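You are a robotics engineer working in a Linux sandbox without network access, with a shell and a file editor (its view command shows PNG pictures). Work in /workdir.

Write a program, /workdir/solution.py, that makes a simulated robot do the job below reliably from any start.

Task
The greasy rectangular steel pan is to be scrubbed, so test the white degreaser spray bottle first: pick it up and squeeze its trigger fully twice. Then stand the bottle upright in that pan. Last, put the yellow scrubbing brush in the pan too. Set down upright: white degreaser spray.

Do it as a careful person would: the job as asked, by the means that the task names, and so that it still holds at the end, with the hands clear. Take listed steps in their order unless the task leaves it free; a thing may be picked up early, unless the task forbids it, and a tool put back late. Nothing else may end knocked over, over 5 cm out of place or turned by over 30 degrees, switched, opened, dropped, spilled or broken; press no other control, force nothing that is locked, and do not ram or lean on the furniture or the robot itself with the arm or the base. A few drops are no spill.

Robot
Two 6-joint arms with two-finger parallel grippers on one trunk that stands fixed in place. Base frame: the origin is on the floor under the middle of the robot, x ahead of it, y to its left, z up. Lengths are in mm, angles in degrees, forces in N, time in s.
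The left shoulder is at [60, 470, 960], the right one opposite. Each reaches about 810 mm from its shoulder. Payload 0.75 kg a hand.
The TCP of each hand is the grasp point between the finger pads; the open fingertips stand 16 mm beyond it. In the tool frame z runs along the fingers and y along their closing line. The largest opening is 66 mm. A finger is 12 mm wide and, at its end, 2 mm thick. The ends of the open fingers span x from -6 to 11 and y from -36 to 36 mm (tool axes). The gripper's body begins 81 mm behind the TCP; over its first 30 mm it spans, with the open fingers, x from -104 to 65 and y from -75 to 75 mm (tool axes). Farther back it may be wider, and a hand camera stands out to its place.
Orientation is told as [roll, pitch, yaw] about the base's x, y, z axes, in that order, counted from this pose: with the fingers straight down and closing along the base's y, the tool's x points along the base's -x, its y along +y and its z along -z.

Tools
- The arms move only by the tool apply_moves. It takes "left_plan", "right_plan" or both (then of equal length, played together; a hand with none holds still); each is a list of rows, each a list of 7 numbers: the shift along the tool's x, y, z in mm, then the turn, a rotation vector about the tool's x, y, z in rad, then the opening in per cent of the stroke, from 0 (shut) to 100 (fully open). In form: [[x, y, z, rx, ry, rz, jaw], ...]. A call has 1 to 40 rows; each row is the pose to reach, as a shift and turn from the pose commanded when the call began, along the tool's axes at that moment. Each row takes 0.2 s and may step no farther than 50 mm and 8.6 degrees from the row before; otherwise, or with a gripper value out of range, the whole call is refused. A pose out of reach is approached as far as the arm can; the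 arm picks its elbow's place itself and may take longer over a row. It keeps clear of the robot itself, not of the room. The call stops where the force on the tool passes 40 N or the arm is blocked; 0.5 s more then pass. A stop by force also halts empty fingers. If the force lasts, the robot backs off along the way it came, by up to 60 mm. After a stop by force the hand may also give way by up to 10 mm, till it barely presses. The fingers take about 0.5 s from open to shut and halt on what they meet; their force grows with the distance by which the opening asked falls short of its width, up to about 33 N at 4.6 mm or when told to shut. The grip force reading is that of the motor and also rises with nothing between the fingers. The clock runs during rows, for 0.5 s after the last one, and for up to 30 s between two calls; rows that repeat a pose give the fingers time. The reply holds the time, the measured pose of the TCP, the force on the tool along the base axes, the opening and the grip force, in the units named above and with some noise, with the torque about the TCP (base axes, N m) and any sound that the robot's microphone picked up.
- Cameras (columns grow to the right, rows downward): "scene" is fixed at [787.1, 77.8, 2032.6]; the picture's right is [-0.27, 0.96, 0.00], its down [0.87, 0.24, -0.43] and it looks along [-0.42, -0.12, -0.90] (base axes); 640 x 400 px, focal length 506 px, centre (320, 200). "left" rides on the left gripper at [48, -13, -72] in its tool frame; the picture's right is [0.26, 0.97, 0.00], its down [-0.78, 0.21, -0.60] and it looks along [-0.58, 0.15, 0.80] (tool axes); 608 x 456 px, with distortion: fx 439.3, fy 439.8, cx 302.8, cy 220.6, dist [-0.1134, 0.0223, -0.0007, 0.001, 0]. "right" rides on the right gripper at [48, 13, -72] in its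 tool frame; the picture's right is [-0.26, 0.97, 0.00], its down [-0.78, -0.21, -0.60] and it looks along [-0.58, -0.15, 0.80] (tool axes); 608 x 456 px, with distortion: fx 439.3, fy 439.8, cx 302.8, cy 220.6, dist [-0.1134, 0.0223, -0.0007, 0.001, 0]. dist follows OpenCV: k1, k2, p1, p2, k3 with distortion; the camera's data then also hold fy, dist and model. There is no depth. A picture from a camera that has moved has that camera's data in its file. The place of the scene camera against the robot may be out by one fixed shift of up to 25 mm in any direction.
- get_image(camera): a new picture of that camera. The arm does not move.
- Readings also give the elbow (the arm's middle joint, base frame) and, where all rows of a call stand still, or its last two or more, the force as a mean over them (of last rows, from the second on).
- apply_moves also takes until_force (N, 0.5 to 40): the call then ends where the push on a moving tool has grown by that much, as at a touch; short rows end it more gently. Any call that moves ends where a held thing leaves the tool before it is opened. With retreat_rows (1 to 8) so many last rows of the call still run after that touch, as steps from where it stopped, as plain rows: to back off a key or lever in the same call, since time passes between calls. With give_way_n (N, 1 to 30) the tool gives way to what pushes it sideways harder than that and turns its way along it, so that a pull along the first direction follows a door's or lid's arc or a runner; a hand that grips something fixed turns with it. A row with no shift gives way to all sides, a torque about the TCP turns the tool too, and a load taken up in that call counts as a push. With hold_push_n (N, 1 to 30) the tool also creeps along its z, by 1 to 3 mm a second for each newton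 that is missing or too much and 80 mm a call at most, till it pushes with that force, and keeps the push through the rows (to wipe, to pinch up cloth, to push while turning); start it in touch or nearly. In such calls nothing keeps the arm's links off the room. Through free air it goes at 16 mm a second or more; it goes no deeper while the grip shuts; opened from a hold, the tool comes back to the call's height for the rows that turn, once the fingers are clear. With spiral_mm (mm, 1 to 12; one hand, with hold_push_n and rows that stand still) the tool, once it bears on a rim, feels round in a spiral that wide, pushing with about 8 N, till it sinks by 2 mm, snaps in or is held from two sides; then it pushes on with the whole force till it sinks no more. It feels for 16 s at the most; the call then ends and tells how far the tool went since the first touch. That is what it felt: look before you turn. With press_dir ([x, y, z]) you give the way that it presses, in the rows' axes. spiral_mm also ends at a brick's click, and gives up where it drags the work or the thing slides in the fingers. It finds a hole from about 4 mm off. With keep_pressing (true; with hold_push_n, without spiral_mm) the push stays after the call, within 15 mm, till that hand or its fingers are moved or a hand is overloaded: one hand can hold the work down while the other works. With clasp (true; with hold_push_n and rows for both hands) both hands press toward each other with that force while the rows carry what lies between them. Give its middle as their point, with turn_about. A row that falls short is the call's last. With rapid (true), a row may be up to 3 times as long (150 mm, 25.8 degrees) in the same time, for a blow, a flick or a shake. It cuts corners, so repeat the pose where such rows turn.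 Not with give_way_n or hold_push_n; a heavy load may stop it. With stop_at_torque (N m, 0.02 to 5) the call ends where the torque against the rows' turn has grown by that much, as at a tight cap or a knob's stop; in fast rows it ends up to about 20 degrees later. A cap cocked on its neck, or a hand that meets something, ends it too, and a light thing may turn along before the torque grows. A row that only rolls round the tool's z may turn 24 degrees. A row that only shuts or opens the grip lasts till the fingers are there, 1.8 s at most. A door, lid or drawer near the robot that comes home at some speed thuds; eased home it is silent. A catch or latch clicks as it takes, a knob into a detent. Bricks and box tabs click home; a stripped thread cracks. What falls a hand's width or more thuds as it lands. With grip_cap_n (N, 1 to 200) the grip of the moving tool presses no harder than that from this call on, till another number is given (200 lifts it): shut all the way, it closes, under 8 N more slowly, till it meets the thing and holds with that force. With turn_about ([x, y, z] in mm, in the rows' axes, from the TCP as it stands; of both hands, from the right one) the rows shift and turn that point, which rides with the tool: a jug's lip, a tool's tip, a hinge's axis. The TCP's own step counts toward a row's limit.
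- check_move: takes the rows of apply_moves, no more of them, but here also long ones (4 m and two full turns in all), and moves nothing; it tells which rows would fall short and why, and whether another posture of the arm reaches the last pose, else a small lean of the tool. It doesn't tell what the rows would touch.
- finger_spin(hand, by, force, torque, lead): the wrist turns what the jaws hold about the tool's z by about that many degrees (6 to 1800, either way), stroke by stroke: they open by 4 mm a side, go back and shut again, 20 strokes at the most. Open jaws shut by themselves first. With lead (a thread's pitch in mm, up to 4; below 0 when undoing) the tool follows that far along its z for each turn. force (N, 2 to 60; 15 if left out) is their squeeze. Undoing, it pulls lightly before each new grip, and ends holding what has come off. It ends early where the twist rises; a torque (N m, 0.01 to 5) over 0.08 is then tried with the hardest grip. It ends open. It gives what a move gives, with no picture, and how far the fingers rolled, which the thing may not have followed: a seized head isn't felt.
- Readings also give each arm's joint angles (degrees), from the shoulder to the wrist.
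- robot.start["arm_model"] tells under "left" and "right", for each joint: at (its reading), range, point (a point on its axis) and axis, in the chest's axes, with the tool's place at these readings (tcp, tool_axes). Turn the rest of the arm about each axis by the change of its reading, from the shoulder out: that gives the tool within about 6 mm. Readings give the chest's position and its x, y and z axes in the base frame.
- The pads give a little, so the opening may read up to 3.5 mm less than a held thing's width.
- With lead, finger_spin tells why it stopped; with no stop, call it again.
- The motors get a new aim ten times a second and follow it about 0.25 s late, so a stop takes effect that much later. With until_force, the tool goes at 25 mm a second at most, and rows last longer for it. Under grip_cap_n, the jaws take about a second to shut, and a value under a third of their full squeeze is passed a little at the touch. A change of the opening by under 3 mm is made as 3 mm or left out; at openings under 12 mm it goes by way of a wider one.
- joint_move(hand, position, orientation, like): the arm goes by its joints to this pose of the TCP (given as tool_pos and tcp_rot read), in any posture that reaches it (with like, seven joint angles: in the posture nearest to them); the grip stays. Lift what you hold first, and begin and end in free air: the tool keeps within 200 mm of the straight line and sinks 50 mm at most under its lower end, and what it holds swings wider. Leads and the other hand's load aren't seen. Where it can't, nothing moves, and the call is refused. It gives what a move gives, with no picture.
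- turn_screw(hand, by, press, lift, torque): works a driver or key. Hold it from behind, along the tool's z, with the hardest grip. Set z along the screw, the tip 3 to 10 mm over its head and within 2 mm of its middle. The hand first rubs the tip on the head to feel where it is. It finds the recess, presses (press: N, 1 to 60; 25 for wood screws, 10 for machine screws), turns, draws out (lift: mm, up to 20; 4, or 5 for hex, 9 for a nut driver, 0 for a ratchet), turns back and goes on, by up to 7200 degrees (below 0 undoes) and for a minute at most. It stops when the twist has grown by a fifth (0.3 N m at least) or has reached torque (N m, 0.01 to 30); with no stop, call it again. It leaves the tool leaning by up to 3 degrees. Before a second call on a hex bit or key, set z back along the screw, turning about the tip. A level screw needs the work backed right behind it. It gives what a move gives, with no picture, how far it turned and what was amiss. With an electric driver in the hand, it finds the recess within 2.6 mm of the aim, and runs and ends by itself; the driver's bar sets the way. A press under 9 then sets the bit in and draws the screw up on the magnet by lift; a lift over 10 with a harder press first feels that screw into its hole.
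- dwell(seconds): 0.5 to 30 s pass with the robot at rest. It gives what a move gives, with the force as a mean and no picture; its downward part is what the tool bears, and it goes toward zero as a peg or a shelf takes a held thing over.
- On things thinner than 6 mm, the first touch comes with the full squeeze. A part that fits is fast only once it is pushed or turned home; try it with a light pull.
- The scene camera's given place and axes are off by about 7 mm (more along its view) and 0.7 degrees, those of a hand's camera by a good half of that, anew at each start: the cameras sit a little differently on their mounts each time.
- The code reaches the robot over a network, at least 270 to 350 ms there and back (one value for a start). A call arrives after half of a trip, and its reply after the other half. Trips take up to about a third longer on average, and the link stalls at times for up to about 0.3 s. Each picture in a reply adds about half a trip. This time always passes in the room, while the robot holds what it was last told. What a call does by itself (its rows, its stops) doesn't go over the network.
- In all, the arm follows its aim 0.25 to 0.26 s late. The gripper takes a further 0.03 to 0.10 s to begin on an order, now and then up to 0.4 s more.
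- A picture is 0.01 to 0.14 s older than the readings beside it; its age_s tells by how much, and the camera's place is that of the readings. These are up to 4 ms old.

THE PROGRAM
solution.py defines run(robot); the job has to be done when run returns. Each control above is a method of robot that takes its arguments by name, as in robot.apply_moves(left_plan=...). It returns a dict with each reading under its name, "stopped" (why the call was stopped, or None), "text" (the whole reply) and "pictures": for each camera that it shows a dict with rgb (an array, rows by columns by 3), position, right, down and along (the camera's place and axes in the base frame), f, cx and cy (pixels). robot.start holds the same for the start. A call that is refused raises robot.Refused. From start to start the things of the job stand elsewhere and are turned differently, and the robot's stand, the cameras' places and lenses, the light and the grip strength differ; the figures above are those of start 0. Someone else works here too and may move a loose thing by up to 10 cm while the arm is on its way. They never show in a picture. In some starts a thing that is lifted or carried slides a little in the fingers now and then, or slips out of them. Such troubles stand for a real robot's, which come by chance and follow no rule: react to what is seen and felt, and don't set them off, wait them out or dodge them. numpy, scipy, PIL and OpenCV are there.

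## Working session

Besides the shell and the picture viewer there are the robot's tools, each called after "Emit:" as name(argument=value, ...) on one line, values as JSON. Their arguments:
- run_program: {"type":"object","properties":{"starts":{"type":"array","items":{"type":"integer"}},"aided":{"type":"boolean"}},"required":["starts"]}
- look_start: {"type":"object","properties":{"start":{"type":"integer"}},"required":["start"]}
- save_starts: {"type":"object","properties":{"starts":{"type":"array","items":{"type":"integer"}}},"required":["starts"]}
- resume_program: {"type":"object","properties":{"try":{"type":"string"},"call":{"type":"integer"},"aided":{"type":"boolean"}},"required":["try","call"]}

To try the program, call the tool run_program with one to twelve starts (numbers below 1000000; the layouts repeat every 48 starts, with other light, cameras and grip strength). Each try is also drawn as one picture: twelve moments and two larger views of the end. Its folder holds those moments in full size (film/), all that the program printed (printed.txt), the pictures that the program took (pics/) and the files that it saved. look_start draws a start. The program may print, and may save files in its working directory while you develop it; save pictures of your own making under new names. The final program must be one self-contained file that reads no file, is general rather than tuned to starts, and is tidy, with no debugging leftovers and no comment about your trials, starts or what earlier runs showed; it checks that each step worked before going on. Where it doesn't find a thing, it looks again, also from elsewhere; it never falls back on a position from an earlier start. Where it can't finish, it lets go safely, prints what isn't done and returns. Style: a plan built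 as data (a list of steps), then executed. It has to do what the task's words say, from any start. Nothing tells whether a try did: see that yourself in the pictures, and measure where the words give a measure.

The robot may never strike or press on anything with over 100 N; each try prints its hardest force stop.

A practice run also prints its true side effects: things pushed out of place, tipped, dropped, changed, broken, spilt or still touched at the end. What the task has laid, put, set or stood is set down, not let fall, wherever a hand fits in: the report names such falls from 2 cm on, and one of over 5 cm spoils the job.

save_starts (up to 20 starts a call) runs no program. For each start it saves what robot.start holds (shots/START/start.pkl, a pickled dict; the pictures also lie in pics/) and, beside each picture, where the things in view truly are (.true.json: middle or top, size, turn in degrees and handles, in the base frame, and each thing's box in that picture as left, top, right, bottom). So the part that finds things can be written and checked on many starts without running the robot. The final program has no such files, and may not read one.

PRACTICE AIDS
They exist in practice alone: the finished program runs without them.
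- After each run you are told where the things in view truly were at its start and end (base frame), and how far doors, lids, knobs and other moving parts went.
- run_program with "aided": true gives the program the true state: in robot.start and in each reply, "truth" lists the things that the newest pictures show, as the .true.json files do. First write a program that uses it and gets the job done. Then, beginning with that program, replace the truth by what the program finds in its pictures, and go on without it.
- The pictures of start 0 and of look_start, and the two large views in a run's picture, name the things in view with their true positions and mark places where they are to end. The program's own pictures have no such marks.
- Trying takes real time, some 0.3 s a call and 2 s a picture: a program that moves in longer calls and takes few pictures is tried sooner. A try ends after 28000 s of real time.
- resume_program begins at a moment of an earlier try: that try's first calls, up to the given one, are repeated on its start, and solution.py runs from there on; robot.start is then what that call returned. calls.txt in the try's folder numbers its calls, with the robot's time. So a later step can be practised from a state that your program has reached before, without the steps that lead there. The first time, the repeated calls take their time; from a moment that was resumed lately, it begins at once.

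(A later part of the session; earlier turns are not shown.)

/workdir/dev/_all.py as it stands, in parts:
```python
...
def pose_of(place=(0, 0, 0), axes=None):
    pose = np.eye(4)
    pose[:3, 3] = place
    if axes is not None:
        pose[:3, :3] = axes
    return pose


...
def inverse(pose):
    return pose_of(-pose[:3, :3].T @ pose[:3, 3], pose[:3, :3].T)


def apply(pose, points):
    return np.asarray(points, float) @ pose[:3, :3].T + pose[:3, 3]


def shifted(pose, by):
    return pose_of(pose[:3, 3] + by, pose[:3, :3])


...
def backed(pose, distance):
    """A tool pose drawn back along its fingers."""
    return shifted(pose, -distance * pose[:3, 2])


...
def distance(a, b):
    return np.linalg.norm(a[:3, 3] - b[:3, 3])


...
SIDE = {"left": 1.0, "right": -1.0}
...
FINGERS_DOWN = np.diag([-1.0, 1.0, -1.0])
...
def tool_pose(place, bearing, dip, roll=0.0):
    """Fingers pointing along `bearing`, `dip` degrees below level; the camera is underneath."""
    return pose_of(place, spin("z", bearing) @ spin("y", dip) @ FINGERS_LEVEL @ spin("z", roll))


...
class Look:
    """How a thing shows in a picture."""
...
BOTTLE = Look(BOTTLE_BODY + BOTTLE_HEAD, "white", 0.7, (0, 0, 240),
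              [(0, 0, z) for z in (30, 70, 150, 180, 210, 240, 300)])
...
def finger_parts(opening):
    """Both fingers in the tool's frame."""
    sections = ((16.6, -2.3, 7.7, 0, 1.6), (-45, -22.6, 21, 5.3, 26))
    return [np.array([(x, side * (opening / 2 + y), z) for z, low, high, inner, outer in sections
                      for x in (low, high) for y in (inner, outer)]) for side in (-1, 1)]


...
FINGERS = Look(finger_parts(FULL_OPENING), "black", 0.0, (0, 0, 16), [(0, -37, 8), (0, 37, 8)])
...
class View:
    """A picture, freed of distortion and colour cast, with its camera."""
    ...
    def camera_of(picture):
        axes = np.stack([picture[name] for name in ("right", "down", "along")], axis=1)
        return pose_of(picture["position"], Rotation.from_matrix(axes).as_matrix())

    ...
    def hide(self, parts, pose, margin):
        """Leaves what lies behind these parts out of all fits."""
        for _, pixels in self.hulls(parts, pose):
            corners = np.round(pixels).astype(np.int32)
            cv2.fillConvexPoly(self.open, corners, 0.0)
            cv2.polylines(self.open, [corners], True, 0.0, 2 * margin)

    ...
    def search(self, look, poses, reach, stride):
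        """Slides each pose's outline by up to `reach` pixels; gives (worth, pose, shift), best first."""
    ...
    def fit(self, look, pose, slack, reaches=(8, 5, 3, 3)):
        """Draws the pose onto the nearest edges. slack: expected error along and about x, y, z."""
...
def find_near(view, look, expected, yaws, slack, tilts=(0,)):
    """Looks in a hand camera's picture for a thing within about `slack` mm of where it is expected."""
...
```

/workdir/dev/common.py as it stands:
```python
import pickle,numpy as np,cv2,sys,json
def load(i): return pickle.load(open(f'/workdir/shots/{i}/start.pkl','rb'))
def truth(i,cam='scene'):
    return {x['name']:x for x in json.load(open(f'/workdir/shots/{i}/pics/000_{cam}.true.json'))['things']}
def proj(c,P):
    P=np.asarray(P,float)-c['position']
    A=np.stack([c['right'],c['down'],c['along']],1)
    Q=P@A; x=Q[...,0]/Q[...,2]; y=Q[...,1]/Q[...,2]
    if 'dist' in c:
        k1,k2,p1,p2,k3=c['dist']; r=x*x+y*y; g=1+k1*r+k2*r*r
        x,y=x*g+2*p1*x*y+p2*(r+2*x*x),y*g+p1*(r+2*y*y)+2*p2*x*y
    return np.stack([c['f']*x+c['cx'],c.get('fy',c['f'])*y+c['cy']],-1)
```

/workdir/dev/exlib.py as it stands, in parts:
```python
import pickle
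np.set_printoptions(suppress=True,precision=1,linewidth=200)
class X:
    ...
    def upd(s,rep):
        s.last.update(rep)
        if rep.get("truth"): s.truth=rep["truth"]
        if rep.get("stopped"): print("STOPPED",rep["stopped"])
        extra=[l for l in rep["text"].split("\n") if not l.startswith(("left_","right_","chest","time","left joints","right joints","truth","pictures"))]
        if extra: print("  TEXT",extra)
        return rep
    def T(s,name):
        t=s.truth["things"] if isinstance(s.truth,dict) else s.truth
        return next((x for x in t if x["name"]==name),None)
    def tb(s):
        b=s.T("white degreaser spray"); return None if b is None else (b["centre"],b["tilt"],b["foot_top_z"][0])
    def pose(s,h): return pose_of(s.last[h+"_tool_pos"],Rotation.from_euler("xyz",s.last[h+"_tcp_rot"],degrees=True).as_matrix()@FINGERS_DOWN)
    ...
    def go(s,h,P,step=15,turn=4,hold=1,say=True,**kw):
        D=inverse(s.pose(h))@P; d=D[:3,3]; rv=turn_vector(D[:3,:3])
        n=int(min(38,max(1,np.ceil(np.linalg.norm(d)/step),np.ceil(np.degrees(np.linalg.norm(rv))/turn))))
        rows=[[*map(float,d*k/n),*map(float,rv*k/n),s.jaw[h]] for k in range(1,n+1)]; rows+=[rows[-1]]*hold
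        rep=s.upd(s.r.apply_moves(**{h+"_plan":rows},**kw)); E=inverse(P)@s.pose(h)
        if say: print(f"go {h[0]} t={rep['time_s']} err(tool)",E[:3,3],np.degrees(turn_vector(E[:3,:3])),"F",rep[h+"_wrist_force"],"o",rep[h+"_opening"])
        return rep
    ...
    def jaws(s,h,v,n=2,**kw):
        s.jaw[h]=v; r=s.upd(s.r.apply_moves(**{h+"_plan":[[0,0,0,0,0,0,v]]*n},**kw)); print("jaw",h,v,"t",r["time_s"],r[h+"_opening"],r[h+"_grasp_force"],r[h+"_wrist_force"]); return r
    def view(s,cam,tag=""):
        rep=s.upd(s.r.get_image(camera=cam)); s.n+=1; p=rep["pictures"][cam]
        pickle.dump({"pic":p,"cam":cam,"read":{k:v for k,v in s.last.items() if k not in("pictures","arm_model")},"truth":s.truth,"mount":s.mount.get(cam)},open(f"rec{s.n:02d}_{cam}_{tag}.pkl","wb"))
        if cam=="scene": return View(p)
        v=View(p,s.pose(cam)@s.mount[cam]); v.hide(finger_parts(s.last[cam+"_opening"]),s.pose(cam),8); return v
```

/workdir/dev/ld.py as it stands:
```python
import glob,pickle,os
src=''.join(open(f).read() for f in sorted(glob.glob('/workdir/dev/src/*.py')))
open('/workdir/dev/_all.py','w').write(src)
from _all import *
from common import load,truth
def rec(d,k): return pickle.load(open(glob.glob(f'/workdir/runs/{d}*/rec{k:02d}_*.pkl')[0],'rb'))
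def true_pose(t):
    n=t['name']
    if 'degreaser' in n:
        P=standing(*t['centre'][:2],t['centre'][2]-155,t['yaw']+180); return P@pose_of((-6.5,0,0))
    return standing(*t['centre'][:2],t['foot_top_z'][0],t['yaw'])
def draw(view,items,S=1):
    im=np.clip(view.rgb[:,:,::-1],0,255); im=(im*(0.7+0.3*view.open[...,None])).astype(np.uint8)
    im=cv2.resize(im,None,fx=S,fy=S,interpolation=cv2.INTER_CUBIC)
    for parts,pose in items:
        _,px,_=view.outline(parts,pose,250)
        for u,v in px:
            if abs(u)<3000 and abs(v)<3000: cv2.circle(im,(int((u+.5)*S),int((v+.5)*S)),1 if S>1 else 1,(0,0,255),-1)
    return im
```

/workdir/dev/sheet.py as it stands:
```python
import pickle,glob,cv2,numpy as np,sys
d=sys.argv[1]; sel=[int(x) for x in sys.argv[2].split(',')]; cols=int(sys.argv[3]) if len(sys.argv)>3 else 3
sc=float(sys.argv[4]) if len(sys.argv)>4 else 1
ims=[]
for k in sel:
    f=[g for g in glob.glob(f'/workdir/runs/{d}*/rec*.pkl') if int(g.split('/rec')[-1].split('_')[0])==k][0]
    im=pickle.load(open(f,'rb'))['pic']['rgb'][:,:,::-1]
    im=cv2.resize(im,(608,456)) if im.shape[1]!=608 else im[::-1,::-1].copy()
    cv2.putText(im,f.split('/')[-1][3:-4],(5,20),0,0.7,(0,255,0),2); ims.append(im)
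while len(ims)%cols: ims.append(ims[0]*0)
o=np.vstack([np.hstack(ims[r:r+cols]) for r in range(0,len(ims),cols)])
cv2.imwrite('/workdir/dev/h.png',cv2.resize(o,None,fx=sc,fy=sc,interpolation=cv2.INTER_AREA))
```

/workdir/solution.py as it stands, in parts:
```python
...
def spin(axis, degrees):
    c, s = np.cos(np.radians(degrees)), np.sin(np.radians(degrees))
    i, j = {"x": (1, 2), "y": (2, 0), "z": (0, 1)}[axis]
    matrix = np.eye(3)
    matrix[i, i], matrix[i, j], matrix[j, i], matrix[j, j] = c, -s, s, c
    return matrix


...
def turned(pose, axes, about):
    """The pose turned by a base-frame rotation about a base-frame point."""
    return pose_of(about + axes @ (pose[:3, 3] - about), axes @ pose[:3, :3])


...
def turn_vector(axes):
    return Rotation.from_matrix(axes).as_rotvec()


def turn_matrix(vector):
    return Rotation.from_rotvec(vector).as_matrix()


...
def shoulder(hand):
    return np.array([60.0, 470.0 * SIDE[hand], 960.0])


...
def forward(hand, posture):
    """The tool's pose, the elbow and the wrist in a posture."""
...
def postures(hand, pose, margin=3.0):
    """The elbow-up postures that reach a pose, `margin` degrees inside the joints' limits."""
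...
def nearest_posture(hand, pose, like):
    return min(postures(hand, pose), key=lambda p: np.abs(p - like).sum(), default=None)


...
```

```bash
cd /workdir; grep -v "taken" runs/009_start40/printed.txt | cut -c1-420; ls runs/009_start40 | grep rec | tr '\n' ' '
```

```text
mount left [ 4.2 -0.8 -6.7] 0.63
mount right [-1.7  4.   2.9] 0.99
go r t=1.9 err(tool) [-0.1  1.1  1.1] [ 0.   0.1 -0.1] F [-5.9, 8.9, -14.5] o 66.1
jm l t=4.1 q [ 60. -32.  93.  -0.  59.  -0.] dq [ 0.2  1.4 -0.3 -0.3  0.6  0.2] err [ 2.9 -5.9 -7.9] F [3.0, -9.4, 11.3]
jm r t=6.8 q [ 26. -40. 115.  -0.  35.   0.] dq [-0.2  1.  -0.2 -0.1  0.6 -0.2] err [ 4.1  0.7 -6.4] F [9.5, 2.3, 9.7]
jm r t=9.2 q [ 26. -12. 143.  -0. -41.   0.] dq [ 0.   0.  -0.2  0.4  0.5 -0.5] err [ 0.1 -0.6 -0.7] F [2.3, 0.1, 7.5]
fit 0.87 0.31 [ 557.5 -244.8 1071.8] 0.1 -14.3
go r t=12.0 err(tool) [ 6.5  1.9 -2.5] [-0.4  0.6  0.1] F [-11.6, -4.0, -1.6] o 66.1
fit 0.75 0.45 [ 558.5 -242.8 1072.2] 0.1 -14.2
go r t=14.6 err(tool) [ 1.  -2.2  0.4] [0.1 0.3 0.1] F [-11.5, -6.5, 1.5] o 66.1
fit 0.71 0.62 [ 558.3 -241.5 1071.7] 0.2 -14.2
go r t=17.1 err(tool) [-2.3  0.3 -0.1] [ 0.1 -0.1  0.1] F [-12.8, -7.6, 0.1] o 66.1
jaw right 0 t 19.0 31.8 33.1 [-12.8, -5.5, 0.6]
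([560.0, -228.0, 1010.0], 0, 855.0)
go r t=23.1 err(tool) [39.5 -0.8  9.7] [0.1 4.4 0. ] F [1.1, 1.0, -18.9] o 31.8
jm r t=24.5 q [ 24.  -1.  95. -31.  -5.  31.] dq [-0.   3.6  1.5 -1.   0.3  1. ] err [ 12.9   5.7 -48.5] F [4.6, -2.9, -14.8]
jm r t=26.1 q [53.  1. 93. -0. -4. -0.] dq [-0.2  1.2  1.4 -4.3  0.5  4.3] err [  3.6   2.5 -25.6] F [-8.6, -14.6, -15.5]
([401.0, -12.0, 1149.0], 1, 993.0) {'name': 'white degreaser spray', 'centre': [401.0, -12.0, 1149.0], 'size': [97.0, 84.0, 310.0], 'yaw': -166.0, 'tilt': 1, 'foot_top_z': [993.0, 1305.0]}
P [394.7 -30.1 996.6] 12.269956680151699 2.8449157705395014
jm l t=28.6 q [ 32.   1.  69.  53.  60. -50.] dq [ 0.3 -0.   0.8 -0.9 -0.2  0.3] err [ 0.1 -0.7 -7.3] F [-12.5, 6.4, -12.3]
fit 0.76 0.47 [ 398.8  -12.6 1256.7] 3.1 14.9 ([401.0, -12.0, 1150.0], 1, 994.0)
go l t=31.5 err(tool) [ 0.7  2.1 -0.8] [0.3 0.1 0.1] F [-10.8, 10.1, -10.9] o 66.1
fit 0.7 0.49 [ 396.   -10.9 1258.5] 2.8 15.3 ([401.0, -11.0, 1150.0], 1, 994.0)
go l t=33.9 err(tool) [ 0.1 -0.6  0.1] [ 0.1 -0.1 -0.2] F [-11.6, 12.0, -10.2] o 66.1
fit 0.7 0.52 [ 394.6  -11.  1259.8] 2.7 15.2 ([401.0, -11.0, 1150.0], 1, 994.0)
go l t=35.8 err(tool) [0.8 0.4 1.1] [-0.1  0.2 -0.2] F [-9.7, 10.2, -11.3] o 66.1
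go l t=38.4 err(tool) [-6.1  5.2 -6.9] [-1.  -0.5  0.7] F [-11.7, 20.5, -8.0] o 66.1
([407.0, -15.0, 1150.0], 1, 994.0)
  TEXT ['heard: click']
jaw left 0 t 41.6 52.1 32.0 [-14.9, 16.2, -4.8]
[{'name': 'white degreaser spray', 'centre': [409.0, -16.0, 1150.0], 'size': [97.0, 84.0, 310.0], 'yaw': -167.0, 'tilt': 1, 'foot_top_z': [994.0, 1306.0]}, {'name': 'degreaser trigger', 'centre': [433.0, -11.0, 1258.0], 'handles': [[434.0, -10.0, 1244.0]], 'moves': 'turns', 'axis': [-0.23, 0.97, 0.01], 'pivot': [435.0, -10.0, 1287.0], 'now': 21.5, 'shut_open': [0.0, 22.0]}, {'name': 'gastro pan', 'top': [373.0, 69.0,
jaw left 100 t 44.3 66.1 0.4 [-10.5, 15.3, -9.4]
([407.0, -13.0, 1150.0], 1, 994.0)
  TEXT ['heard: click']
jaw left 0 t 46.6 52.1 31.3 [-5.9, 7.0, 1.6]
[{'name': 'white degreaser spray', 'centre': [409.0, -15.0, 1150.0], 'size': [97.0, 84.0, 310.0], 'yaw': -167.0, 'tilt': 1, 'foot_top_z': [994.0, 1306.0]}, {'name': 'degreaser trigger', 'centre': [433.0, -11.0, 1258.0], 'handles': [[434.0, -10.0, 1244.0]], 'moves': 'turns', 'axis': [-0.23, 0.97, 0.02], 'pivot': [434.0, -11.0, 1287.0], 'now': 21.3, 'shut_open': [0.0, 22.0]}, {'name': 'gastro pan', 'top': [373.0, 69.0,
jaw left 100 t 49.1 66.1 0.1 [-1.2, 8.0, 2.5]
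([407.0, -12.0, 1150.0], 1, 994.0)
rec01_right_pre130.pkl rec02_right_pre70.pkl rec03_right_pre40.pkl rec04_right_in.pkl rec05_right_shut.pkl rec06_scene_st.pkl rec07_left_sq130.pkl rec08_left_sq70.pkl rec09_left_sq35.pkl rec10_left_last.pkl rec11_left_in.pkl rec12_right_in.pkl rec13_left_shut.pkl rec14_right_shut.pkl rec15_left_open.pkl rec16_left_shut.pkl rec17_right_shut.pkl rec18_left_open.pkl 
```

```bash
cd /workdir/dev; rm -f h.png; python sheet.py 009 7,10,11,12,13,14 3 0.8
```

```text
(no output)
```

View /workdir/dev/h.png

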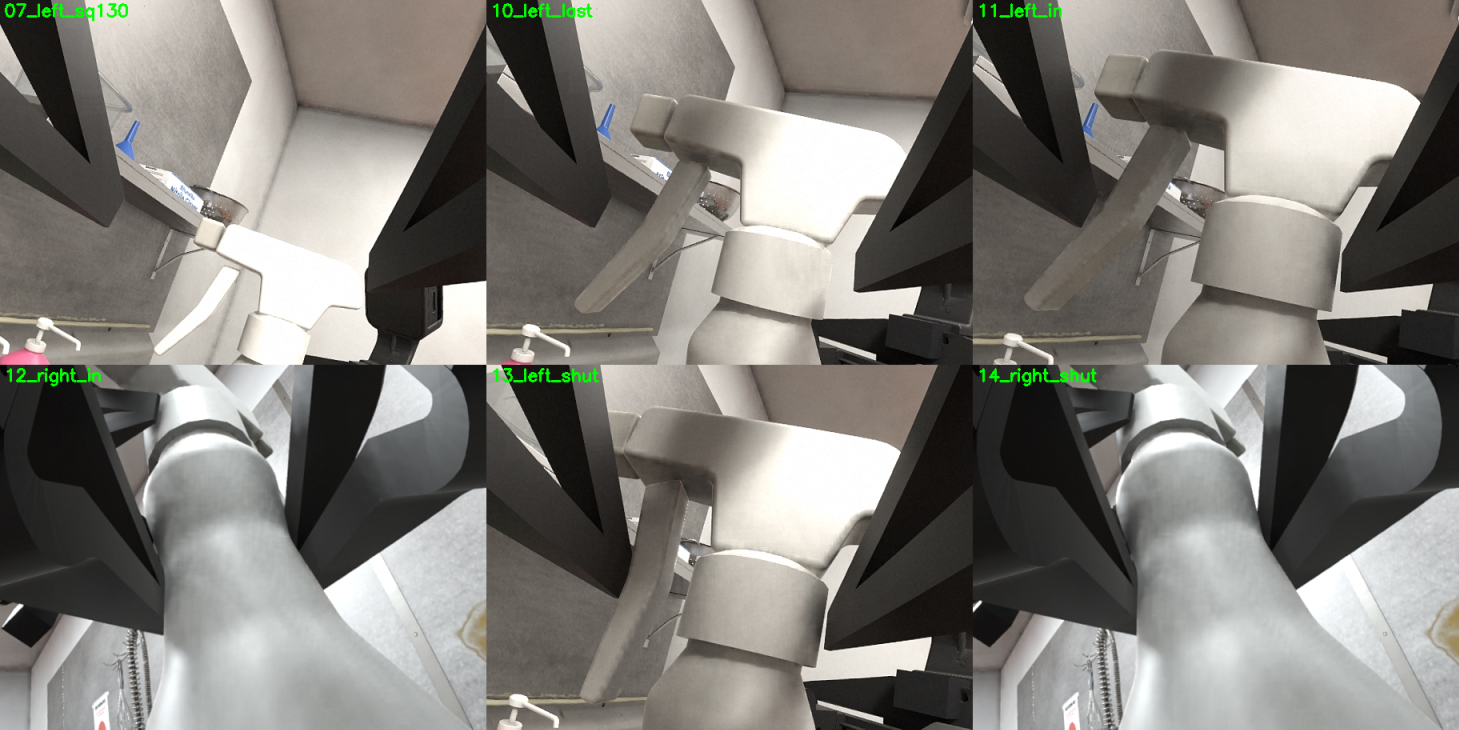

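```bash
cd /workdir/dev; cat > t1.py <<'EOF'
from ld import *
np.set_printoptions(suppress=True,precision=1,linewidth=200)
ims=[]
for k in (7,9,10,11,13,15):
    r=rec('009',k); v=View(r['pic'],r['mount'])
    v0=View(r['pic'],r['mount']); op=r['read']['left_opening']
    F=Look(finger_parts(op),"black",0,(0,0,16),[(0,-op/2-4,8),(0,op/2+4,8)])
    g=v0.fit(F,np.eye(4),np.array([4,4,4,.3,.3,.3]),(12,12,8,8,5,3))
    v=View(r['pic'],inverse(g.pose)@r['mount']); v.hide(F.parts,np.eye(4),8)
    d={7:130,9:35,10:35}.get(k,5)
    P=inverse(backed(tool_pose((13,0,264),-90,20)@pose_of((0,0,2)),d))
    look=BOTTLE if k!=13 else Look(BOTTLE.parts[:-2],"white",.7,BOTTLE.middle,BOTTLE.inside)
    s=find_near(v,look,P,[0],8,(0,)); T=inverse(s.pose)
    print(k,op,'finger',g.pose[:3,3],round(g.score,2),'| tcp in bottle',T[:3,3],round(s.score,2),'rear tip',apply(T,(2.7,op/2,16.6)),apply(T,(2.7,-op/2,16.6)))
    if k in(10,11,13): ims.append(draw(v,[(look.parts,s.pose),(F.parts,np.eye(4))])[::-1,::-1])
cv2.imwrite('h.png',np.hstack(ims))
EOF
rm -f h.png; python t1.py
```

```text
7 66.1 finger [ 1.3  0.7 -3.8] 0.71 | tcp in bottle [ 21.6 114.8 301.2] 0.7 rear tip [ 53.6 100.  289.9] [-12.2 100.5 296. ]
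9 66.1 finger [ 1.3  0.8 -3.8] 0.76 | tcp in bottle [ 14.4  34.6 274.1] 0.7 rear tip [ 47.6  20.  265.9] [-18.5  19.8 265.7]
10 66.1 finger [ 1.3  0.8 -3.7] 0.76 | tcp in bottle [ 14.   34.  274.1] 0.7 rear tip [ 47.2  19.5 265.8] [-18.9  19.2 265.8]
11 66.1 finger [ 1.3  0.8 -3.8] 0.76 | tcp in bottle [ 14.3  13.7 271.2] 0.63 rear tip [ 47.8  -0.3 263.9] [-18.2  -1.9 262.5]
13 52.1 finger [ 1.3  0.8 -3.9] 0.91 | tcp in bottle [  7.7  12.4 270.3] 0.59 rear tip [ 34.   -2.3 263. ] [-18.1  -2.7 262. ]
15 66.1 finger [ 1.3  0.8 -3.9] 0.75 | tcp in bottle [ 14.2  12.2 270.8] 0.68 rear tip [ 47.7  -2.  263.7] [-18.3  -3.4 262.3]
```

View /workdir/dev/h.png

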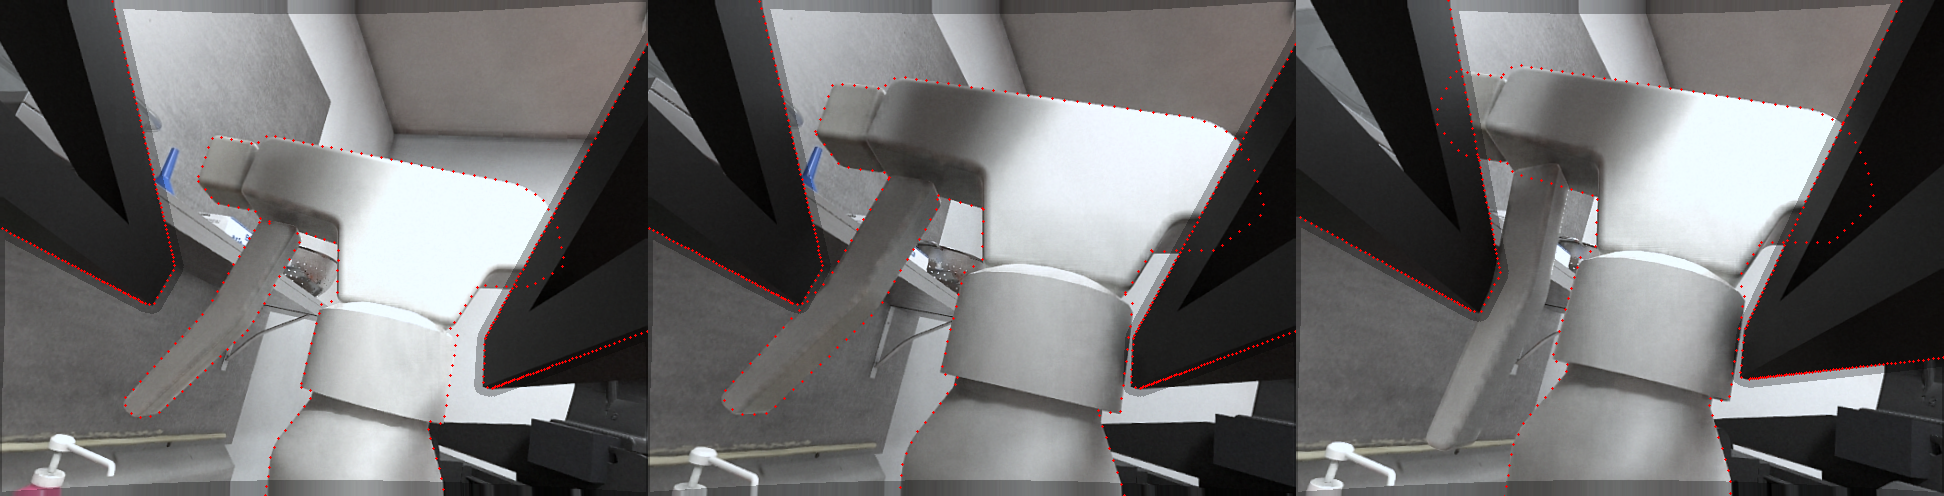

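```bash
cd /workdir; sed -n 14,30p runs/009_start40/calls.txt; cd dev; cat > t2.py <<'EOF'
from ld import *
np.set_printoptions(suppress=True,precision=1,linewidth=200)
res=[]
for i in range(0,48):
  for h in SIDE:
    S=load(i); p=S['pictures'][h]
    T=pose_of(S[h+"_tool_pos"],Rotation.from_euler("xyz",S[h+"_tcp_rot"],degrees=True).as_matrix()@FINGERS_DOWN)
    v=View(p,inverse(T)@View.camera_of(p))
    f=v.search(FINGERS,[pose_of(v.camera[:3,2]*d) for d in (-10,-5,0,5,10)],40,2)[0]; P=shifted(f[1],v.camera[:3,:3]@np.append(f[2]/v.f*100,0))
    g=v.fit(FINGERS,P,np.array([8,8,8,.3,.3,.3]),(12,8,8,5,3,3))
    g2=v.fit(FINGERS,g.pose,np.array([8,8,8,.3,.3,.3]),(12,8,8,5,3,3))
    res.append([*(v.camera[:3,:3].T@g.pose[:3,3]),g.score,distance(g.pose,g2.pose)])
    if g.score<0.85 or res[-1][-1]>0.5: print(i,h,np.round(res[-1],2),round(p['f']))
res=np.array(res); print(res.mean(0),res.std(0))
EOF
python t2.py
```

```text
14 23.1 s apply_moves
15 24.5 s joint_move
16 26.1 s joint_move
17 26.4 s get_image
18 28.6 s joint_move
19 28.9 s get_image
20 31.5 s apply_moves
21 31.8 s get_image
22 33.9 s apply_moves
23 34.2 s get_image
24 35.8 s apply_moves
25 36.0 s get_image
26 38.4 s apply_moves
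27 38.7 s get_image
28 39.2 s get_image
29 41.6 s apply_moves
30 41.9 s get_image
5 left [ 2.2  0.6 -2.4  0.8  0. ] 439
8 left [ -5.    0.1 -11.1   0.8   0. ] 439
18 left [-0.5  0.9 -0.5  0.8  0. ] 439
29 left [ 4.8 -2.   8.6  0.8  0. ] 439
30 left [-1.6 -1.4 -8.2  0.7  0.1] 439
31 right [  2.2   1.4 -11.2   0.8   0. ] 439
34 left [-1.8  4.3  3.4  0.8  0.1] 439
36 left [ 3.4 -1.7 -0.2  0.8  0.1] 439
40 left [  1.5   2.  -11.8   0.7   0. ] 439
41 left [5.2 3.4 1.7 0.7 0.1] 439
44 left [-1.4  2.6  6.7  0.8  0. ] 439
[ 0.2  0.3 -0.6  0.9  0. ] [2.2 2.5 4.7 0.1 0. ]
```

```bash
cd /workdir/dev; python - <<'EOF'
s=open('exlib.py').read()
old=s[s.index("        for h in SIDE:\n            p=robot.start"):s.index("    def upd")]
new='''        for h in SIDE:
            if h in robot.start["pictures"]: s.calib(h,robot.start["pictures"][h])
    def calib(s,h,p):
        v=View(p,inverse(s.pose(h))@View.camera_of(p))
        f=v.search(FINGERS,[pose_of(v.camera[:3,2]*d) for d in (-10,-5,0,5,10)],40,2)[0]; P=shifted(f[1],v.camera[:3,:3]@np.append(f[2]/v.f*100,0))
        g=v.fit(FINGERS,P,np.array([8,8,8,.3,.3,.3]),(12,8,8,5,3,3)); s.mount[h]=inverse(g.pose)@v.camera; print("mount",h,g.pose[:3,3],round(g.score,2))
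'''
s=s.replace(old,new).replace('"truth","pictures"','"truth","pictures","taken"').replace("import pickle","import pickle,warnings; warnings.simplefilter('ignore')")
open('exlib.py','w').write(s)
EOF
cat > ex6.py <<'EOF'
def run(robot):
    B=X(robot); h="right"; g="left"; B.jaw[h]=0
    def sq(P,x,z,dip,roll,depth): 
        T=tool_pose((x,0,z),-90,dip); T=turned(T,spin("y",-roll),T[:3,3]); return P@T@pose_of((-2.7,0,depth-16.6))
    P=B.pose(g)@inverse(backed(tool_pose((13,0,264),-90,20)@pose_of((0,0,2)),35))
    def look(P,tag):
        v=B.view(g,tag); s=find_near(v,BOTTLE,P,[0],6,(0,)); T=inverse(s.pose)@B.pose(g); op=B.last[g+"_opening"]
        print("   ",tag,round(s.score,2),"front tip",apply(T,(2.7,op/2,16.6)),"rear",apply(T,(2.7,-op/2,16.6)),B.tb()); return s.pose
    for x,z,dip,roll,depth in ((14.5,264,0,0,10),(14.5,264,10,6,10),(14.5,260,20,6,10),(15.5,260,10,0,8),(13.5,268,0,10,10)):
        print("PROBE",x,z,dip,roll,depth)
        P=look(P,"a"); B.go(g,backed(sq(P,x,z,dip,roll,depth),28),step=10)
        P=look(P,"b"); B.go(g,backed(sq(P,x,z,dip,roll,depth),22),step=10)
        P=look(P,"c"); B.go(g,sq(P,x,z,dip,roll,depth),step=6)
        P=look(P,"in"); print("    trig",B.T("degreaser trigger")["now"])
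        B.jaws(g,0,4); B.view(g,"shut"); print("    trig",B.T("degreaser trigger")["now"],B.tb())
        B.jaws(g,100,4); B.go(g,backed(B.pose(g),35),step=10)
EOF
cat src/[a-d]*.py exlib.py ex6.py > ../solution.py
```

```text
(no output)
```

Emit:
resume_program(try="009_start40", call=25, aided=true)

```text
start 40: the program ran to its end; ended at 105 s after 55 calls; force stops 0; side effects: degreaser is still touched; picture: runs/010_start40/film.png
truly, at the start (base frame, mm): white degreaser spray middle [559.0, -227.0, 1010.0], turned 168.0 degrees; gastro pan top [373.0, 69.0, 859.0], turned -84.0 degrees; scrubbing brush middle [414.0, -245.0, 897.0], turned 51.0 degrees; steam pan middle [373.0, 69.0, 905.0], turned -84.0 degrees; baked-on ramekin middle [483.0, -650.0, 878.0], turned -90.0 degrees; stock pot lid middle [713.0, 40.0, 1069.0], turned 0.0 degrees
truly, at the end (base frame, mm): white degreaser spray middle [403.0, -7.0, 1136.0], turned -164.0 degrees; degreaser trigger middle [428.0, -2.0, 1248.0], turned to -0.0 degrees (shut 0.0, open 22.0); gastro pan top [373.0, 69.0, 859.0], turned -84.0 degrees; scrubbing brush middle [414.0, -245.0, 897.0], turned 51.0 degrees; steam pan middle [373.0, 69.0, 905.0], turned -84.0 degrees; stock pot lid middle [713.0, 40.0, 1069.0], turned 0.0 degrees; carrot end middle [588.0, -125.0, 863.0], turned -10.0 degrees; stock pot middle [713.0, 40.0, 951.0], turned 0.0 degrees; carrot end middle [628.0, -140.0, 863.0], turned -90.0 degrees
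truly, parts that move: utensil drawer slides from 0 (shut) to 400 (open) mm: 0 at the start, 0 to 0 on the way, 0 at the end; degreaser trigger turns from 0 (shut) to 22 (open) degrees: -0 at the start, -0 to 19.3 on the way, -0 at the end
0, 1145.0], 4, 986.0)
go l t=67.5 err(tool) [-17.1  -3.2 -15.6] [-0.5 -1.7  1.2] F [-12.1, 11.2, -11.6] o 66.1
    c 0.71 front tip [ 39.5  19.7 289. ] rear [-26.1  19.8 280.5] ([400.0, -11.0, 1145.0], 4, 986.0)
go l t=70.5 err(tool) [-3.4 -0.8 -2.7] [-0.  -0.3 -0. ] F [-11.6, 14.0, -8.7] o 66.1
    in 0.66 front tip [ 47.3  -5.7 264.8] rear [-18.5  -6.2 257.9] ([402.0, -12.0, 1145.0], 4, 986.0)
    trig -0.0
  TEXT ['heard: click']
jaw left 0 t 73.0 53.5 32.8 [-10.0, 7.8, 0.1]
    trig 19.3 ([404.0, -13.0, 1145.0], 4, 986.0)
jaw left 100 t 75.1 66.1 1.2 [-8.0, 7.9, -3.7]
go l t=76.9 err(tool) [14.6  1.1 16. ] [ 0.7  1.2 -0.8] F [13.7, -14.3, 7.0] o 65.5
PROBE 15.5 260 10 0 8
    a 0.69 front tip [ 50.4  13.4 258.8] rear [-14.8  13.7 252.7] ([400.0, -11.0, 1143.0], 4, 984.0)
go l t=79.3 err(tool) [ 0.2  0.1 -0.1] [0.2 0.4 0.4] F [15.1, -10.8, 5.9] o 65.5
    b 0.7 front tip [ 47.6  19.2 265.9] rear [-17.9  19.9 265.6] ([400.0, -11.0, 1144.0], 4, 984.0)
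go l t=81.0 err(tool) [-2.6  0.6 -5.1] [-0.3 -0.3 -0.2] F [5.0, -3.2, 0.5] o 65.5
    c 0.7 front tip [ 48.8  18.2 266. ] rear [-16.7  18.  266.1] ([400.0, -11.0, 1144.0], 4, 984.0)
go l t=83.6 err(tool) [-13.7  -5.6  -9.6] [-0.1 -1.4  0.7] F [-12.2, 15.0, -7.4] o 65.8
    in 0.32 front tip [ 40.7   3.3 278.2] rear [-24.9   7.4 279.7] ([408.0, -9.0, 1144.0], 3, 986.0)
    trig -0.0
jaw left 0 t 86.1 0.0 25.7 [-14.2, 13.2, -6.3]
    trig -0.0 ([414.0, -13.0, 1144.0], 4, 985.0)
jaw left 100 t 88.6 66.1 0.0 [-11.7, 11.7, -5.8]
go l t=90.4 err(tool) [15.6  3.7 13. ] [ 0.4  1.5 -1. ] F [13.7, -13.2, 6.0] o 66.1
PROBE 13.5 268 0 10 10
    a 0.39 front tip [ 60.3  26.5 262.1] rear [ -5.   36.4 264.5] ([405.0, -5.0, 1144.0], 5, 984.0)
go l t=92.9 err(tool) [ 0.2 -0.4 -1.2] [-0.2  0.1  0. ] F [13.4, -11.5, 2.1] o 66.1
    b 0.4 front tip [ 42.6  24.6 270.8] rear [-22.4  20.6 259.5] ([405.0, -5.0, 1144.0], 5, 984.0)
go l t=95.0 err(tool) [-17.3  -2.3 -10.1] [-0.1 -1.5  0.6] F [-9.8, 6.4, -2.4] o 66.1
    c 0.77 front tip [ 44.   18.9 288.2] rear [-21.5  13.5 281.9] ([405.0, -5.0, 1144.0], 5, 984.0)
go l t=97.8 err(tool) [-11.6   1.1  -3.4] [-0.2 -1.2 -0.5] F [-13.7, 14.1, -2.5] o 66.1
    in 0.36 front tip [ 42.8   0.9 290.2] rear [-22.3   5.9 280. ] ([417.0, -5.0, 1145.0], 14, 979.0)
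    trig -0.0
jaw left 0 t 100.3 0.0 25.9 [-7.8, 7.4, 3.6]
    trig -0.0 ([419.0, -18.0, 1142.0], 6, 981.0)
jaw left 100 t 102.8 65.5 0.0 [-9.2, 11.0, -0.2]
go l t=104.6 err(tool) [12.1 -3.1  8.7] [0.8 1.2 0.1] F [3.5, -6.1, 4.0] o 65.8
```

```bash
cd /workdir; head -48 runs/010_start40/printed.txt | cut -c1-200
```

```text
mount left [  5.9   0.  -11.1] 0.77
PROBE 14.5 264 0 0 10
    a 0.72 front tip [ 47.2  19.6 266. ] rear [-18.9  19.3 265.8] ([401.0, -11.0, 1150.0], 1, 994.0)
go l t=39.1 err(tool) [13.4  0.8 10.9] [ 0.8  1.1 -0.4] F [12.4, -12.7, 3.7] o 66.1
    b 0.71 front tip [ 50.    6.5 255.6] rear [-16.1   8.  255.9] ([402.0, -11.0, 1150.0], 1, 994.0)
go l t=40.9 err(tool) [-0.5  4.5 -2.1] [-0.7 -0.2 -0.1] F [14.5, -11.3, 4.7] o 66.1
    c 0.73 front tip [ 51.2  14.1 264.4] rear [-14.9  13.5 264.3] ([402.0, -11.0, 1150.0], 1, 994.0)
go l t=43.5 err(tool) [-13.   -1.7 -10.9] [-0.3 -0.9  0.7] F [-12.6, 17.4, -9.5] o 66.1
    in 0.7 front tip [ 41.5   6.1 276.9] rear [-24.5   4.7 276. ] ([406.0, -14.0, 1151.0], 1, 995.0)
    trig -0.0
jaw left 0 t 46.0 34.3 32.8 [-13.7, 13.2, -4.3]
    trig -0.0 ([409.0, -16.0, 1153.0], 1, 997.0)
jaw left 100 t 48.3 65.1 0.0 [-12.9, 8.5, -7.7]
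go l t=50.1 err(tool) [11.9 10.8  5.4] [-1.1  0.8 -0.5] F [12.6, -13.2, 4.9] o 66.1
PROBE 14.5 264 10 6 10
    a 0.76 front tip [ 44.7  23.4 263.9] rear [-21.4  22.  263.6] ([401.0, -11.0, 1150.0], 2, 994.0)
go l t=52.2 err(tool) [-13.2  -1.8 -13.4] [-0.6 -1.7  0.8] F [-11.2, 10.3, -9.5] o 66.1
    b 0.72 front tip [ 41.5  28.4 283.8] rear [-24.1  27.8 275.8] ([401.0, -11.0, 1150.0], 2, 993.0)
go l t=54.4 err(tool) [ 0.2 -0.3  0.5] [0.3 0.1 0. ] F [-11.9, 10.7, -9.3] o 66.1
    c 0.62 front tip [ 47.9  11.7 269.9] rear [-17.8  11.7 263.2] ([401.0, -11.0, 1150.0], 2, 993.0)
go l t=56.8 err(tool) [ 0.3 -1.4 -0.1] [0.3 0.5 0.1] F [-11.2, 12.0, -6.7] o 66.1
    in 0.65 front tip [ 47.  -10.2 265.2] rear [-18.7  -9.1 258. ] ([401.0, -11.0, 1149.0], 2, 992.0)
    trig -0.0
  TEXT ['heard: click']
jaw left 0 t 59.1 54.2 32.5 [-14.5, 11.4, -2.6]
    trig 18.2 ([404.0, -13.0, 1149.0], 2, 992.0)
jaw left 100 t 61.6 66.1 0.1 [-0.8, 2.8, 2.0]
go l t=63.6 err(tool) [11.2 -5.5 13.9] [ 1.1  0.8 -1. ] F [13.0, -19.5, 6.8] o 66.1
PROBE 14.5 260 20 6 10
    a 0.64 front tip [ 47.8  -0.2 262.4] rear [-17.9   3.2 255.8] ([394.0, -6.0, 1145.0], 4, 986.0)
go l t=65.5 err(tool) [ 8.1  9.2 -1.4] [-1.   1.  -0.4] F [1.5, -2.3, -7.6] o 66.1
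    b 0.71 front tip [ 50.4  29.  261.5] rear [-15.3  26.1 254.6] ([400.0, -10.0, 1145.0], 4, 986.0)
go l t=67.5 err(tool) [-17.1  -3.2 -15.6] [-0.5 -1.7  1.2] F [-12.1, 11.2, -11.6] o 66.1
    c 0.71 front tip [ 39.5  19.7 289. ] rear [-26.1  19.8 280.5] ([400.0, -11.0, 1145.0], 4, 986.0)
go l t=70.5 err(tool) [-3.4 -0.8 -2.7] [-0.  -0.3 -0. ] F [-11.6, 14.0, -8.7] o 66.1
    in 0.66 front tip [ 47.3  -5.7 264.8] rear [-18.5  -6.2 257.9] ([402.0, -12.0, 1145.0], 4, 986.0)
    trig -0.0
  TEXT ['heard: click']
jaw left 0 t 73.0 53.5 32.8 [-10.0, 7.8, 0.1]
    trig 19.3 ([404.0, -13.0, 1145.0], 4, 986.0)
jaw left 100 t 75.1 66.1 1.2 [-8.0, 7.9, -3.7]
go l t=76.9 err(tool) [14.6  1.1 16. ] [ 0.7  1.2 -0.8] F [13.7, -14.3, 7.0] o 65.5
PROBE 15.5 260 10 0 8
    a 0.69 front tip [ 50.4  13.4 258.8] rear [-14.8  13.7 252.7] ([400.0, -11.0, 1143.0], 4, 984.0)
go l t=79.3 err(tool) [ 0.2  0.1 -0.1] [0.2 0.4 0.4] F [15.1, -10.8, 5.9] o 65.5
    b 0.7 front tip [ 47.6  19.2 265.9] rear [-17.9  19.9 265.6] ([400.0, -11.0, 1144.0], 4, 984.0)
go l t=81.0 err(tool) [-2.6  0.6 -5.1] [-0.3 -0.3 -0.2] F [5.0, -3.2, 0.5] o 65.5
    c 0.7 front tip [ 48.8  18.2 266. ] rear [-16.7  18.  266.1] ([400.0, -11.0, 1144.0], 4, 984.0)
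```

```bash
cd /workdir/dev; cat > ex7.py <<'EOF'
import pickle,warnings; warnings.simplefilter('ignore')
def run(robot):
    last=dict(robot.start); log=[]; cmd={}
    def pose(h): return pose_of(last[h+"_tool_pos"],Rotation.from_euler("xyz",last[h+"_tcp_rot"],degrees=True).as_matrix()@FINGERS_DOWN)
    def note(kind,rep):
        last.update(rep)
        for h in cmd: log.append(dict(kind=kind,h=h,t=last["time_s"],cmd=cmd[h].copy(),q=np.delete(last[h+"_joint angles"],2),F=last[h+"_wrist_force"],M=last[h+"_torque"],P=pose(h),stop=rep.get("stopped")))
    def jm(h,P):
        q=nearest_posture(h,P,np.zeros(6)); cmd[h]=P
        note("jm"+h,robot.joint_move(hand=h,position=P[:3,3].tolist(),orientation=Rotation.from_matrix(P[:3,:3]@FINGERS_DOWN).as_euler("xyz",degrees=True).tolist(),like=np.insert(q,2,0).tolist()))
    def rows(targets,n):
        plans={}
        for h,T in targets.items():
            D=inverse(cmd[h])@T; plans[h+"_plan"]=[[*map(float,D[:3,3]*k/n),*map(float,turn_vector(D[:3,:3])*k/n),100] for k in range(1,n+1)]
            plans[h+"_plan"].append(plans[h+"_plan"][-1]); cmd[h]=T
        note("rows",robot.apply_moves(**plans))
    for h in SIDE: robot.apply_moves(**{h+"_plan":[[0,0,-25,0,0,0,100],[0,0,-50,0,0,0,100]]})
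    rng=np.random.default_rng(1)
    for r,z,dip,off in ((350,330,45,0),(500,360,-10,25),(650,370,30,20),(450,300,80,0)):
        base={h:tool_pose(shoulder(h)+spin("z",-SIDE[h]*20)@[r,0,z],-SIDE[h]*(20+off),dip) for h in SIDE}
        for h in SIDE: jm(h,base[h])
        note("dwell",robot.dwell(seconds=5))
        for k in range(10):
            d=rng.uniform(-1,1,3)*30; d[2]=abs(d[2])*(k%2); w=rng.uniform(-1,1,3)*0.08
            rows({h:shifted(base[h],d)@pose_of((0,0,0),turn_matrix(w)) for h in SIDE},4 if k<5 else 12)
            if k%4==0: note("dwell",robot.dwell(seconds=3))
    pickle.dump(log,open("log.pkl","wb"))
EOF
cat src/[a-b]*.py ex7.py > ../solution.py
```

```text
(no output)
```

Emit:
run_program(starts=[40,24,7], aided=true)

```text
start 40: the program crashed; ended at 50 s after 19 calls; force stops 0; side effects: none; picture: runs/011_start40/film.png
truly, at the start (base frame, mm): white degreaser spray middle [559.0, -227.0, 1010.0], turned 168.0 degrees; gastro pan top [373.0, 69.0, 859.0], turned -84.0 degrees; scrubbing brush middle [414.0, -245.0, 897.0], turned 51.0 degrees; steam pan middle [373.0, 69.0, 905.0], turned -84.0 degrees; baked-on ramekin middle [483.0, -650.0, 878.0], turned -90.0 degrees; stock pot lid middle [713.0, 40.0, 1069.0], turned 0.0 degrees
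truly, at the end (base frame, mm): white degreaser spray middle [559.0, -227.0, 1010.0], turned 168.0 degrees; degreaser trigger middle [592.0, -234.0, 1120.0], turned to -0.0 degrees (shut 0.0, open 22.0); gastro pan top [373.0, 69.0, 859.0], turned -84.0 degrees; scrubbing brush middle [414.0, -245.0, 897.0], turned 51.0 degrees; steam pan middle [373.0, 69.0, 905.0], turned -84.0 degrees
truly, parts that move: degreaser trigger turns from 0 (shut) to 22 (open) degrees: -0 at the start, -0 to -0 on the way, -0 at the end
Traceback (most recent call last):
  File "solution.py", line 186, in run
    for h in SIDE: jm(h,base[h])
                   ~~^^^^^^^^^^^
  File "solution.py", line 175, in jm
    note("jm"+h,robot.joint_move(hand=h,position=P[:3,3].tolist(),orientation=Rotation.from_matrix(P[:3,:3]@FINGERS_DOWN).as_euler("xyz",degrees=True).tolist(),like=np.insert(q,2,0).tolist()))
                ~~~~~~~~~~~~~~~~^^^^^^^^^^^^^^^^^^^^^^^^^^^^^^^^^^^^^^^^^^^^^^^^^^^^^^^^^^^^^^^^^^^^^^^^^^^^^^^^^^^^^^^^^^^^^^^^^^^^^^^^^^^^^^^^^^^^^^^^^^^^^^^^^^^^^^^^^^^^^^^^^^^^^^^^^^^^^^^
Refused: it found no way there; nothing moved

start 24: the program crashed; ended at 52 s after 19 calls; force stops 0; side effects: none; picture: runs/011_start24/film.png
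truly, at the start (base frame, mm): white degreaser spray middle [526.0, -249.0, 1010.0], turned 90.0 degrees; degreaser trigger middle [526.0, -282.0, 1120.0], turned to -0.0 degrees (shut 0.0, open 22.0); gastro pan top [395.0, 160.0, 859.0], turned -10.0 degrees; scrubbing brush middle [350.0, -152.0, 897.0], turned 133.0 degrees; steam pan middle [395.0, 160.0, 905.0], turned -10.0 degrees; baked-on ramekin middle [526.0, -650.0, 878.0], turned -90.0 degrees; sponge middle [700.0, 505.0, 871.0]
truly, at the end (base frame, mm): white degreaser spray middle [526.0, -249.0, 1010.0], turned 90.0 degrees; degreaser trigger middle [526.0, -282.0, 1120.0], turned to -0.0 degrees (shut 0.0, open 22.0); gastro pan top [395.0, 160.0, 859.0], turned -10.0 degrees; scrubbing brush middle [350.0, -152.0, 897.0], turned 133.0 degrees; steam pan middle [395.0, 160.0, 905.0], turned -10.0 degrees
truly, parts that move: degreaser trigger turns from 0 (shut) to 22 (open) degrees: -0 at the start, -0 to -0 on the way, -0 at the end
Traceback (most recent call last):
  File "solution.py", line 186, in run
    for h in SIDE: jm(h,base[h])
                   ~~^^^^^^^^^^^
  File "solution.py", line 175, in jm
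    note("jm"+h,robot.joint_move(hand=h,position=P[:3,3].tolist(),orientation=Rotation.from_matrix(P[:3,:3]@FINGERS_DOWN).as_euler("xyz",degrees=True).tolist(),like=np.insert(q,2,0).tolist()))
                ~~~~~~~~~~~~~~~~^^^^^^^^^^^^^^^^^^^^^^^^^^^^^^^^^^^^^^^^^^^^^^^^^^^^^^^^^^^^^^^^^^^^^^^^^^^^^^^^^^^^^^^^^^^^^^^^^^^^^^^^^^^^^^^^^^^^^^^^^^^^^^^^^^^^^^^^^^^^^^^^^^^^^^^^^^^^^^^
Refused: it found no way there; nothing moved

start 7: the program crashed; ended at 51 s after 19 calls; force stops 0; side effects: none; picture: runs/011_start7/film.png
truly, at the start (base frame, mm): white degreaser spray middle [561.0, -135.0, 1010.0], turned -23.0 degrees; degreaser trigger middle [530.0, -121.0, 1120.0], turned to -0.0 degrees (shut 0.0, open 22.0); gastro pan top [371.0, 182.0, 859.0], turned 87.0 degrees; scrubbing brush middle [337.0, -120.0, 897.0], turned 110.0 degrees; steam pan middle [371.0, 182.0, 905.0], turned 87.0 degrees; baked-on ramekin middle [580.0, -515.0, 878.0], turned -90.0 degrees
truly, at the end (base frame, mm): white degreaser spray middle [561.0, -135.0, 1010.0], turned -23.0 degrees; degreaser trigger middle [530.0, -121.0, 1120.0], turned to -0.0 degrees (shut 0.0, open 22.0); gastro pan top [371.0, 182.0, 859.0], turned 87.0 degrees; scrubbing brush middle [337.0, -120.0, 897.0], turned 110.0 degrees; steam pan middle [371.0, 182.0, 905.0], turned 87.0 degrees
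truly, parts that move: degreaser trigger turns from 0 (shut) to 22 (open) degrees: -0 at the start, -0 to -0 on the way, -0 at the end
Traceback (most recent call last):
  File "solution.py", line 186, in run
    for h in SIDE: jm(h,base[h])
                   ~~^^^^^^^^^^^
  File "solution.py", line 175, in jm
    note("jm"+h,robot.joint_move(hand=h,position=P[:3,3].tolist(),orientation=Rotation.from_matrix(P[:3,:3]@FINGERS_DOWN).as_euler("xyz",degrees=True).tolist(),like=np.insert(q,2,0).tolist()))
                ~~~~~~~~~~~~~~~~^^^^^^^^^^^^^^^^^^^^^^^^^^^^^^^^^^^^^^^^^^^^^^^^^^^^^^^^^^^^^^^^^^^^^^^^^^^^^^^^^^^^^^^^^^^^^^^^^^^^^^^^^^^^^^^^^^^^^^^^^^^^^^^^^^^^^^^^^^^^^^^^^^^^^^^^^^^^^^^
Refused: it found no way there; nothing moved
```

```bash
cd /workdir/dev; tail -3 ../runs/011_start40/calls.txt; python - <<'EOF'
from ld import *
np.set_printoptions(suppress=True,precision=0,linewidth=200)
for r,z,dip,off in ((350,330,45,0),(500,360,-10,25),(650,370,30,20),(450,300,80,0)):
    for h in SIDE:
        P=tool_pose(shoulder(h)+spin("z",-SIDE[h]*20)@[r,0,z],-SIDE[h]*(20+off),dip); print(h,postures(h,P),P[:3,3])
s=open('ex7.py').read()
s=s.replace('''        q=nearest_posture(h,P,np.zeros(6)); cmd[h]=P
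        note(''','''        q=nearest_posture(h,P,np.zeros(6)); q0=np.delete(last[h+"_joint angles"],2)
        try: jq(h,q)
        except robot.Refused as e:
            print("refused",h,q0,q.round(),e)
            for k in range(1,5):
                try: jq(h,q0+(q-q0)*k/4); print("ok",k)
                except robot.Refused as e: print("refused part",k,(q0+(q-q0)*k/4).round(),e)
    def jq(h,q):
        P=forward(h,q)[0]
        rep=(''').replace('''rep=("jm"+h,robot.joint_move''','''rep=(robot.joint_move''').replace('''like=np.insert(q,2,0).tolist()))
''','''like=np.insert(q,2,0).tolist()))
        cmd[h]=P; note("jm"+h,rep)
''').replace("        note(\"dwell\",robot.dwell(seconds=5))","        note(\"dwell\",robot.dwell(seconds=5)); base=dict(cmd)")
open('ex7.py','w').write(s)
EOF
cat src/[a-b]*.py ex7.py > ../solution.py
```

```text
16 42.7 s apply_moves
17 46.5 s dwell
18 50.0 s apply_moves
left [array([ 20., -19.,  75.,   0.,  79.,  -0.])] [ 389.  350. 1290.]
right [array([ 20., -19.,  75.,   0.,  79.,  -0.])] [ 389. -350. 1290.]
left [array([  5.,  -5.,  91., 101.,  40., -96.]), array([  5.,  -5.,  91., -79., -40.,  84.])] [ 530.  299. 1320.]
right [array([  5.,  -5.,  91., 101.,  40., -96.]), array([  5.,  -5.,  91., -79., -40.,  84.])] [ 530. -299. 1320.]
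left [] [ 671.  248. 1330.]
right [] [ 671. -248. 1330.]
left [] [ 483.  316. 1260.]
right [] [ 483. -316. 1260.]
```

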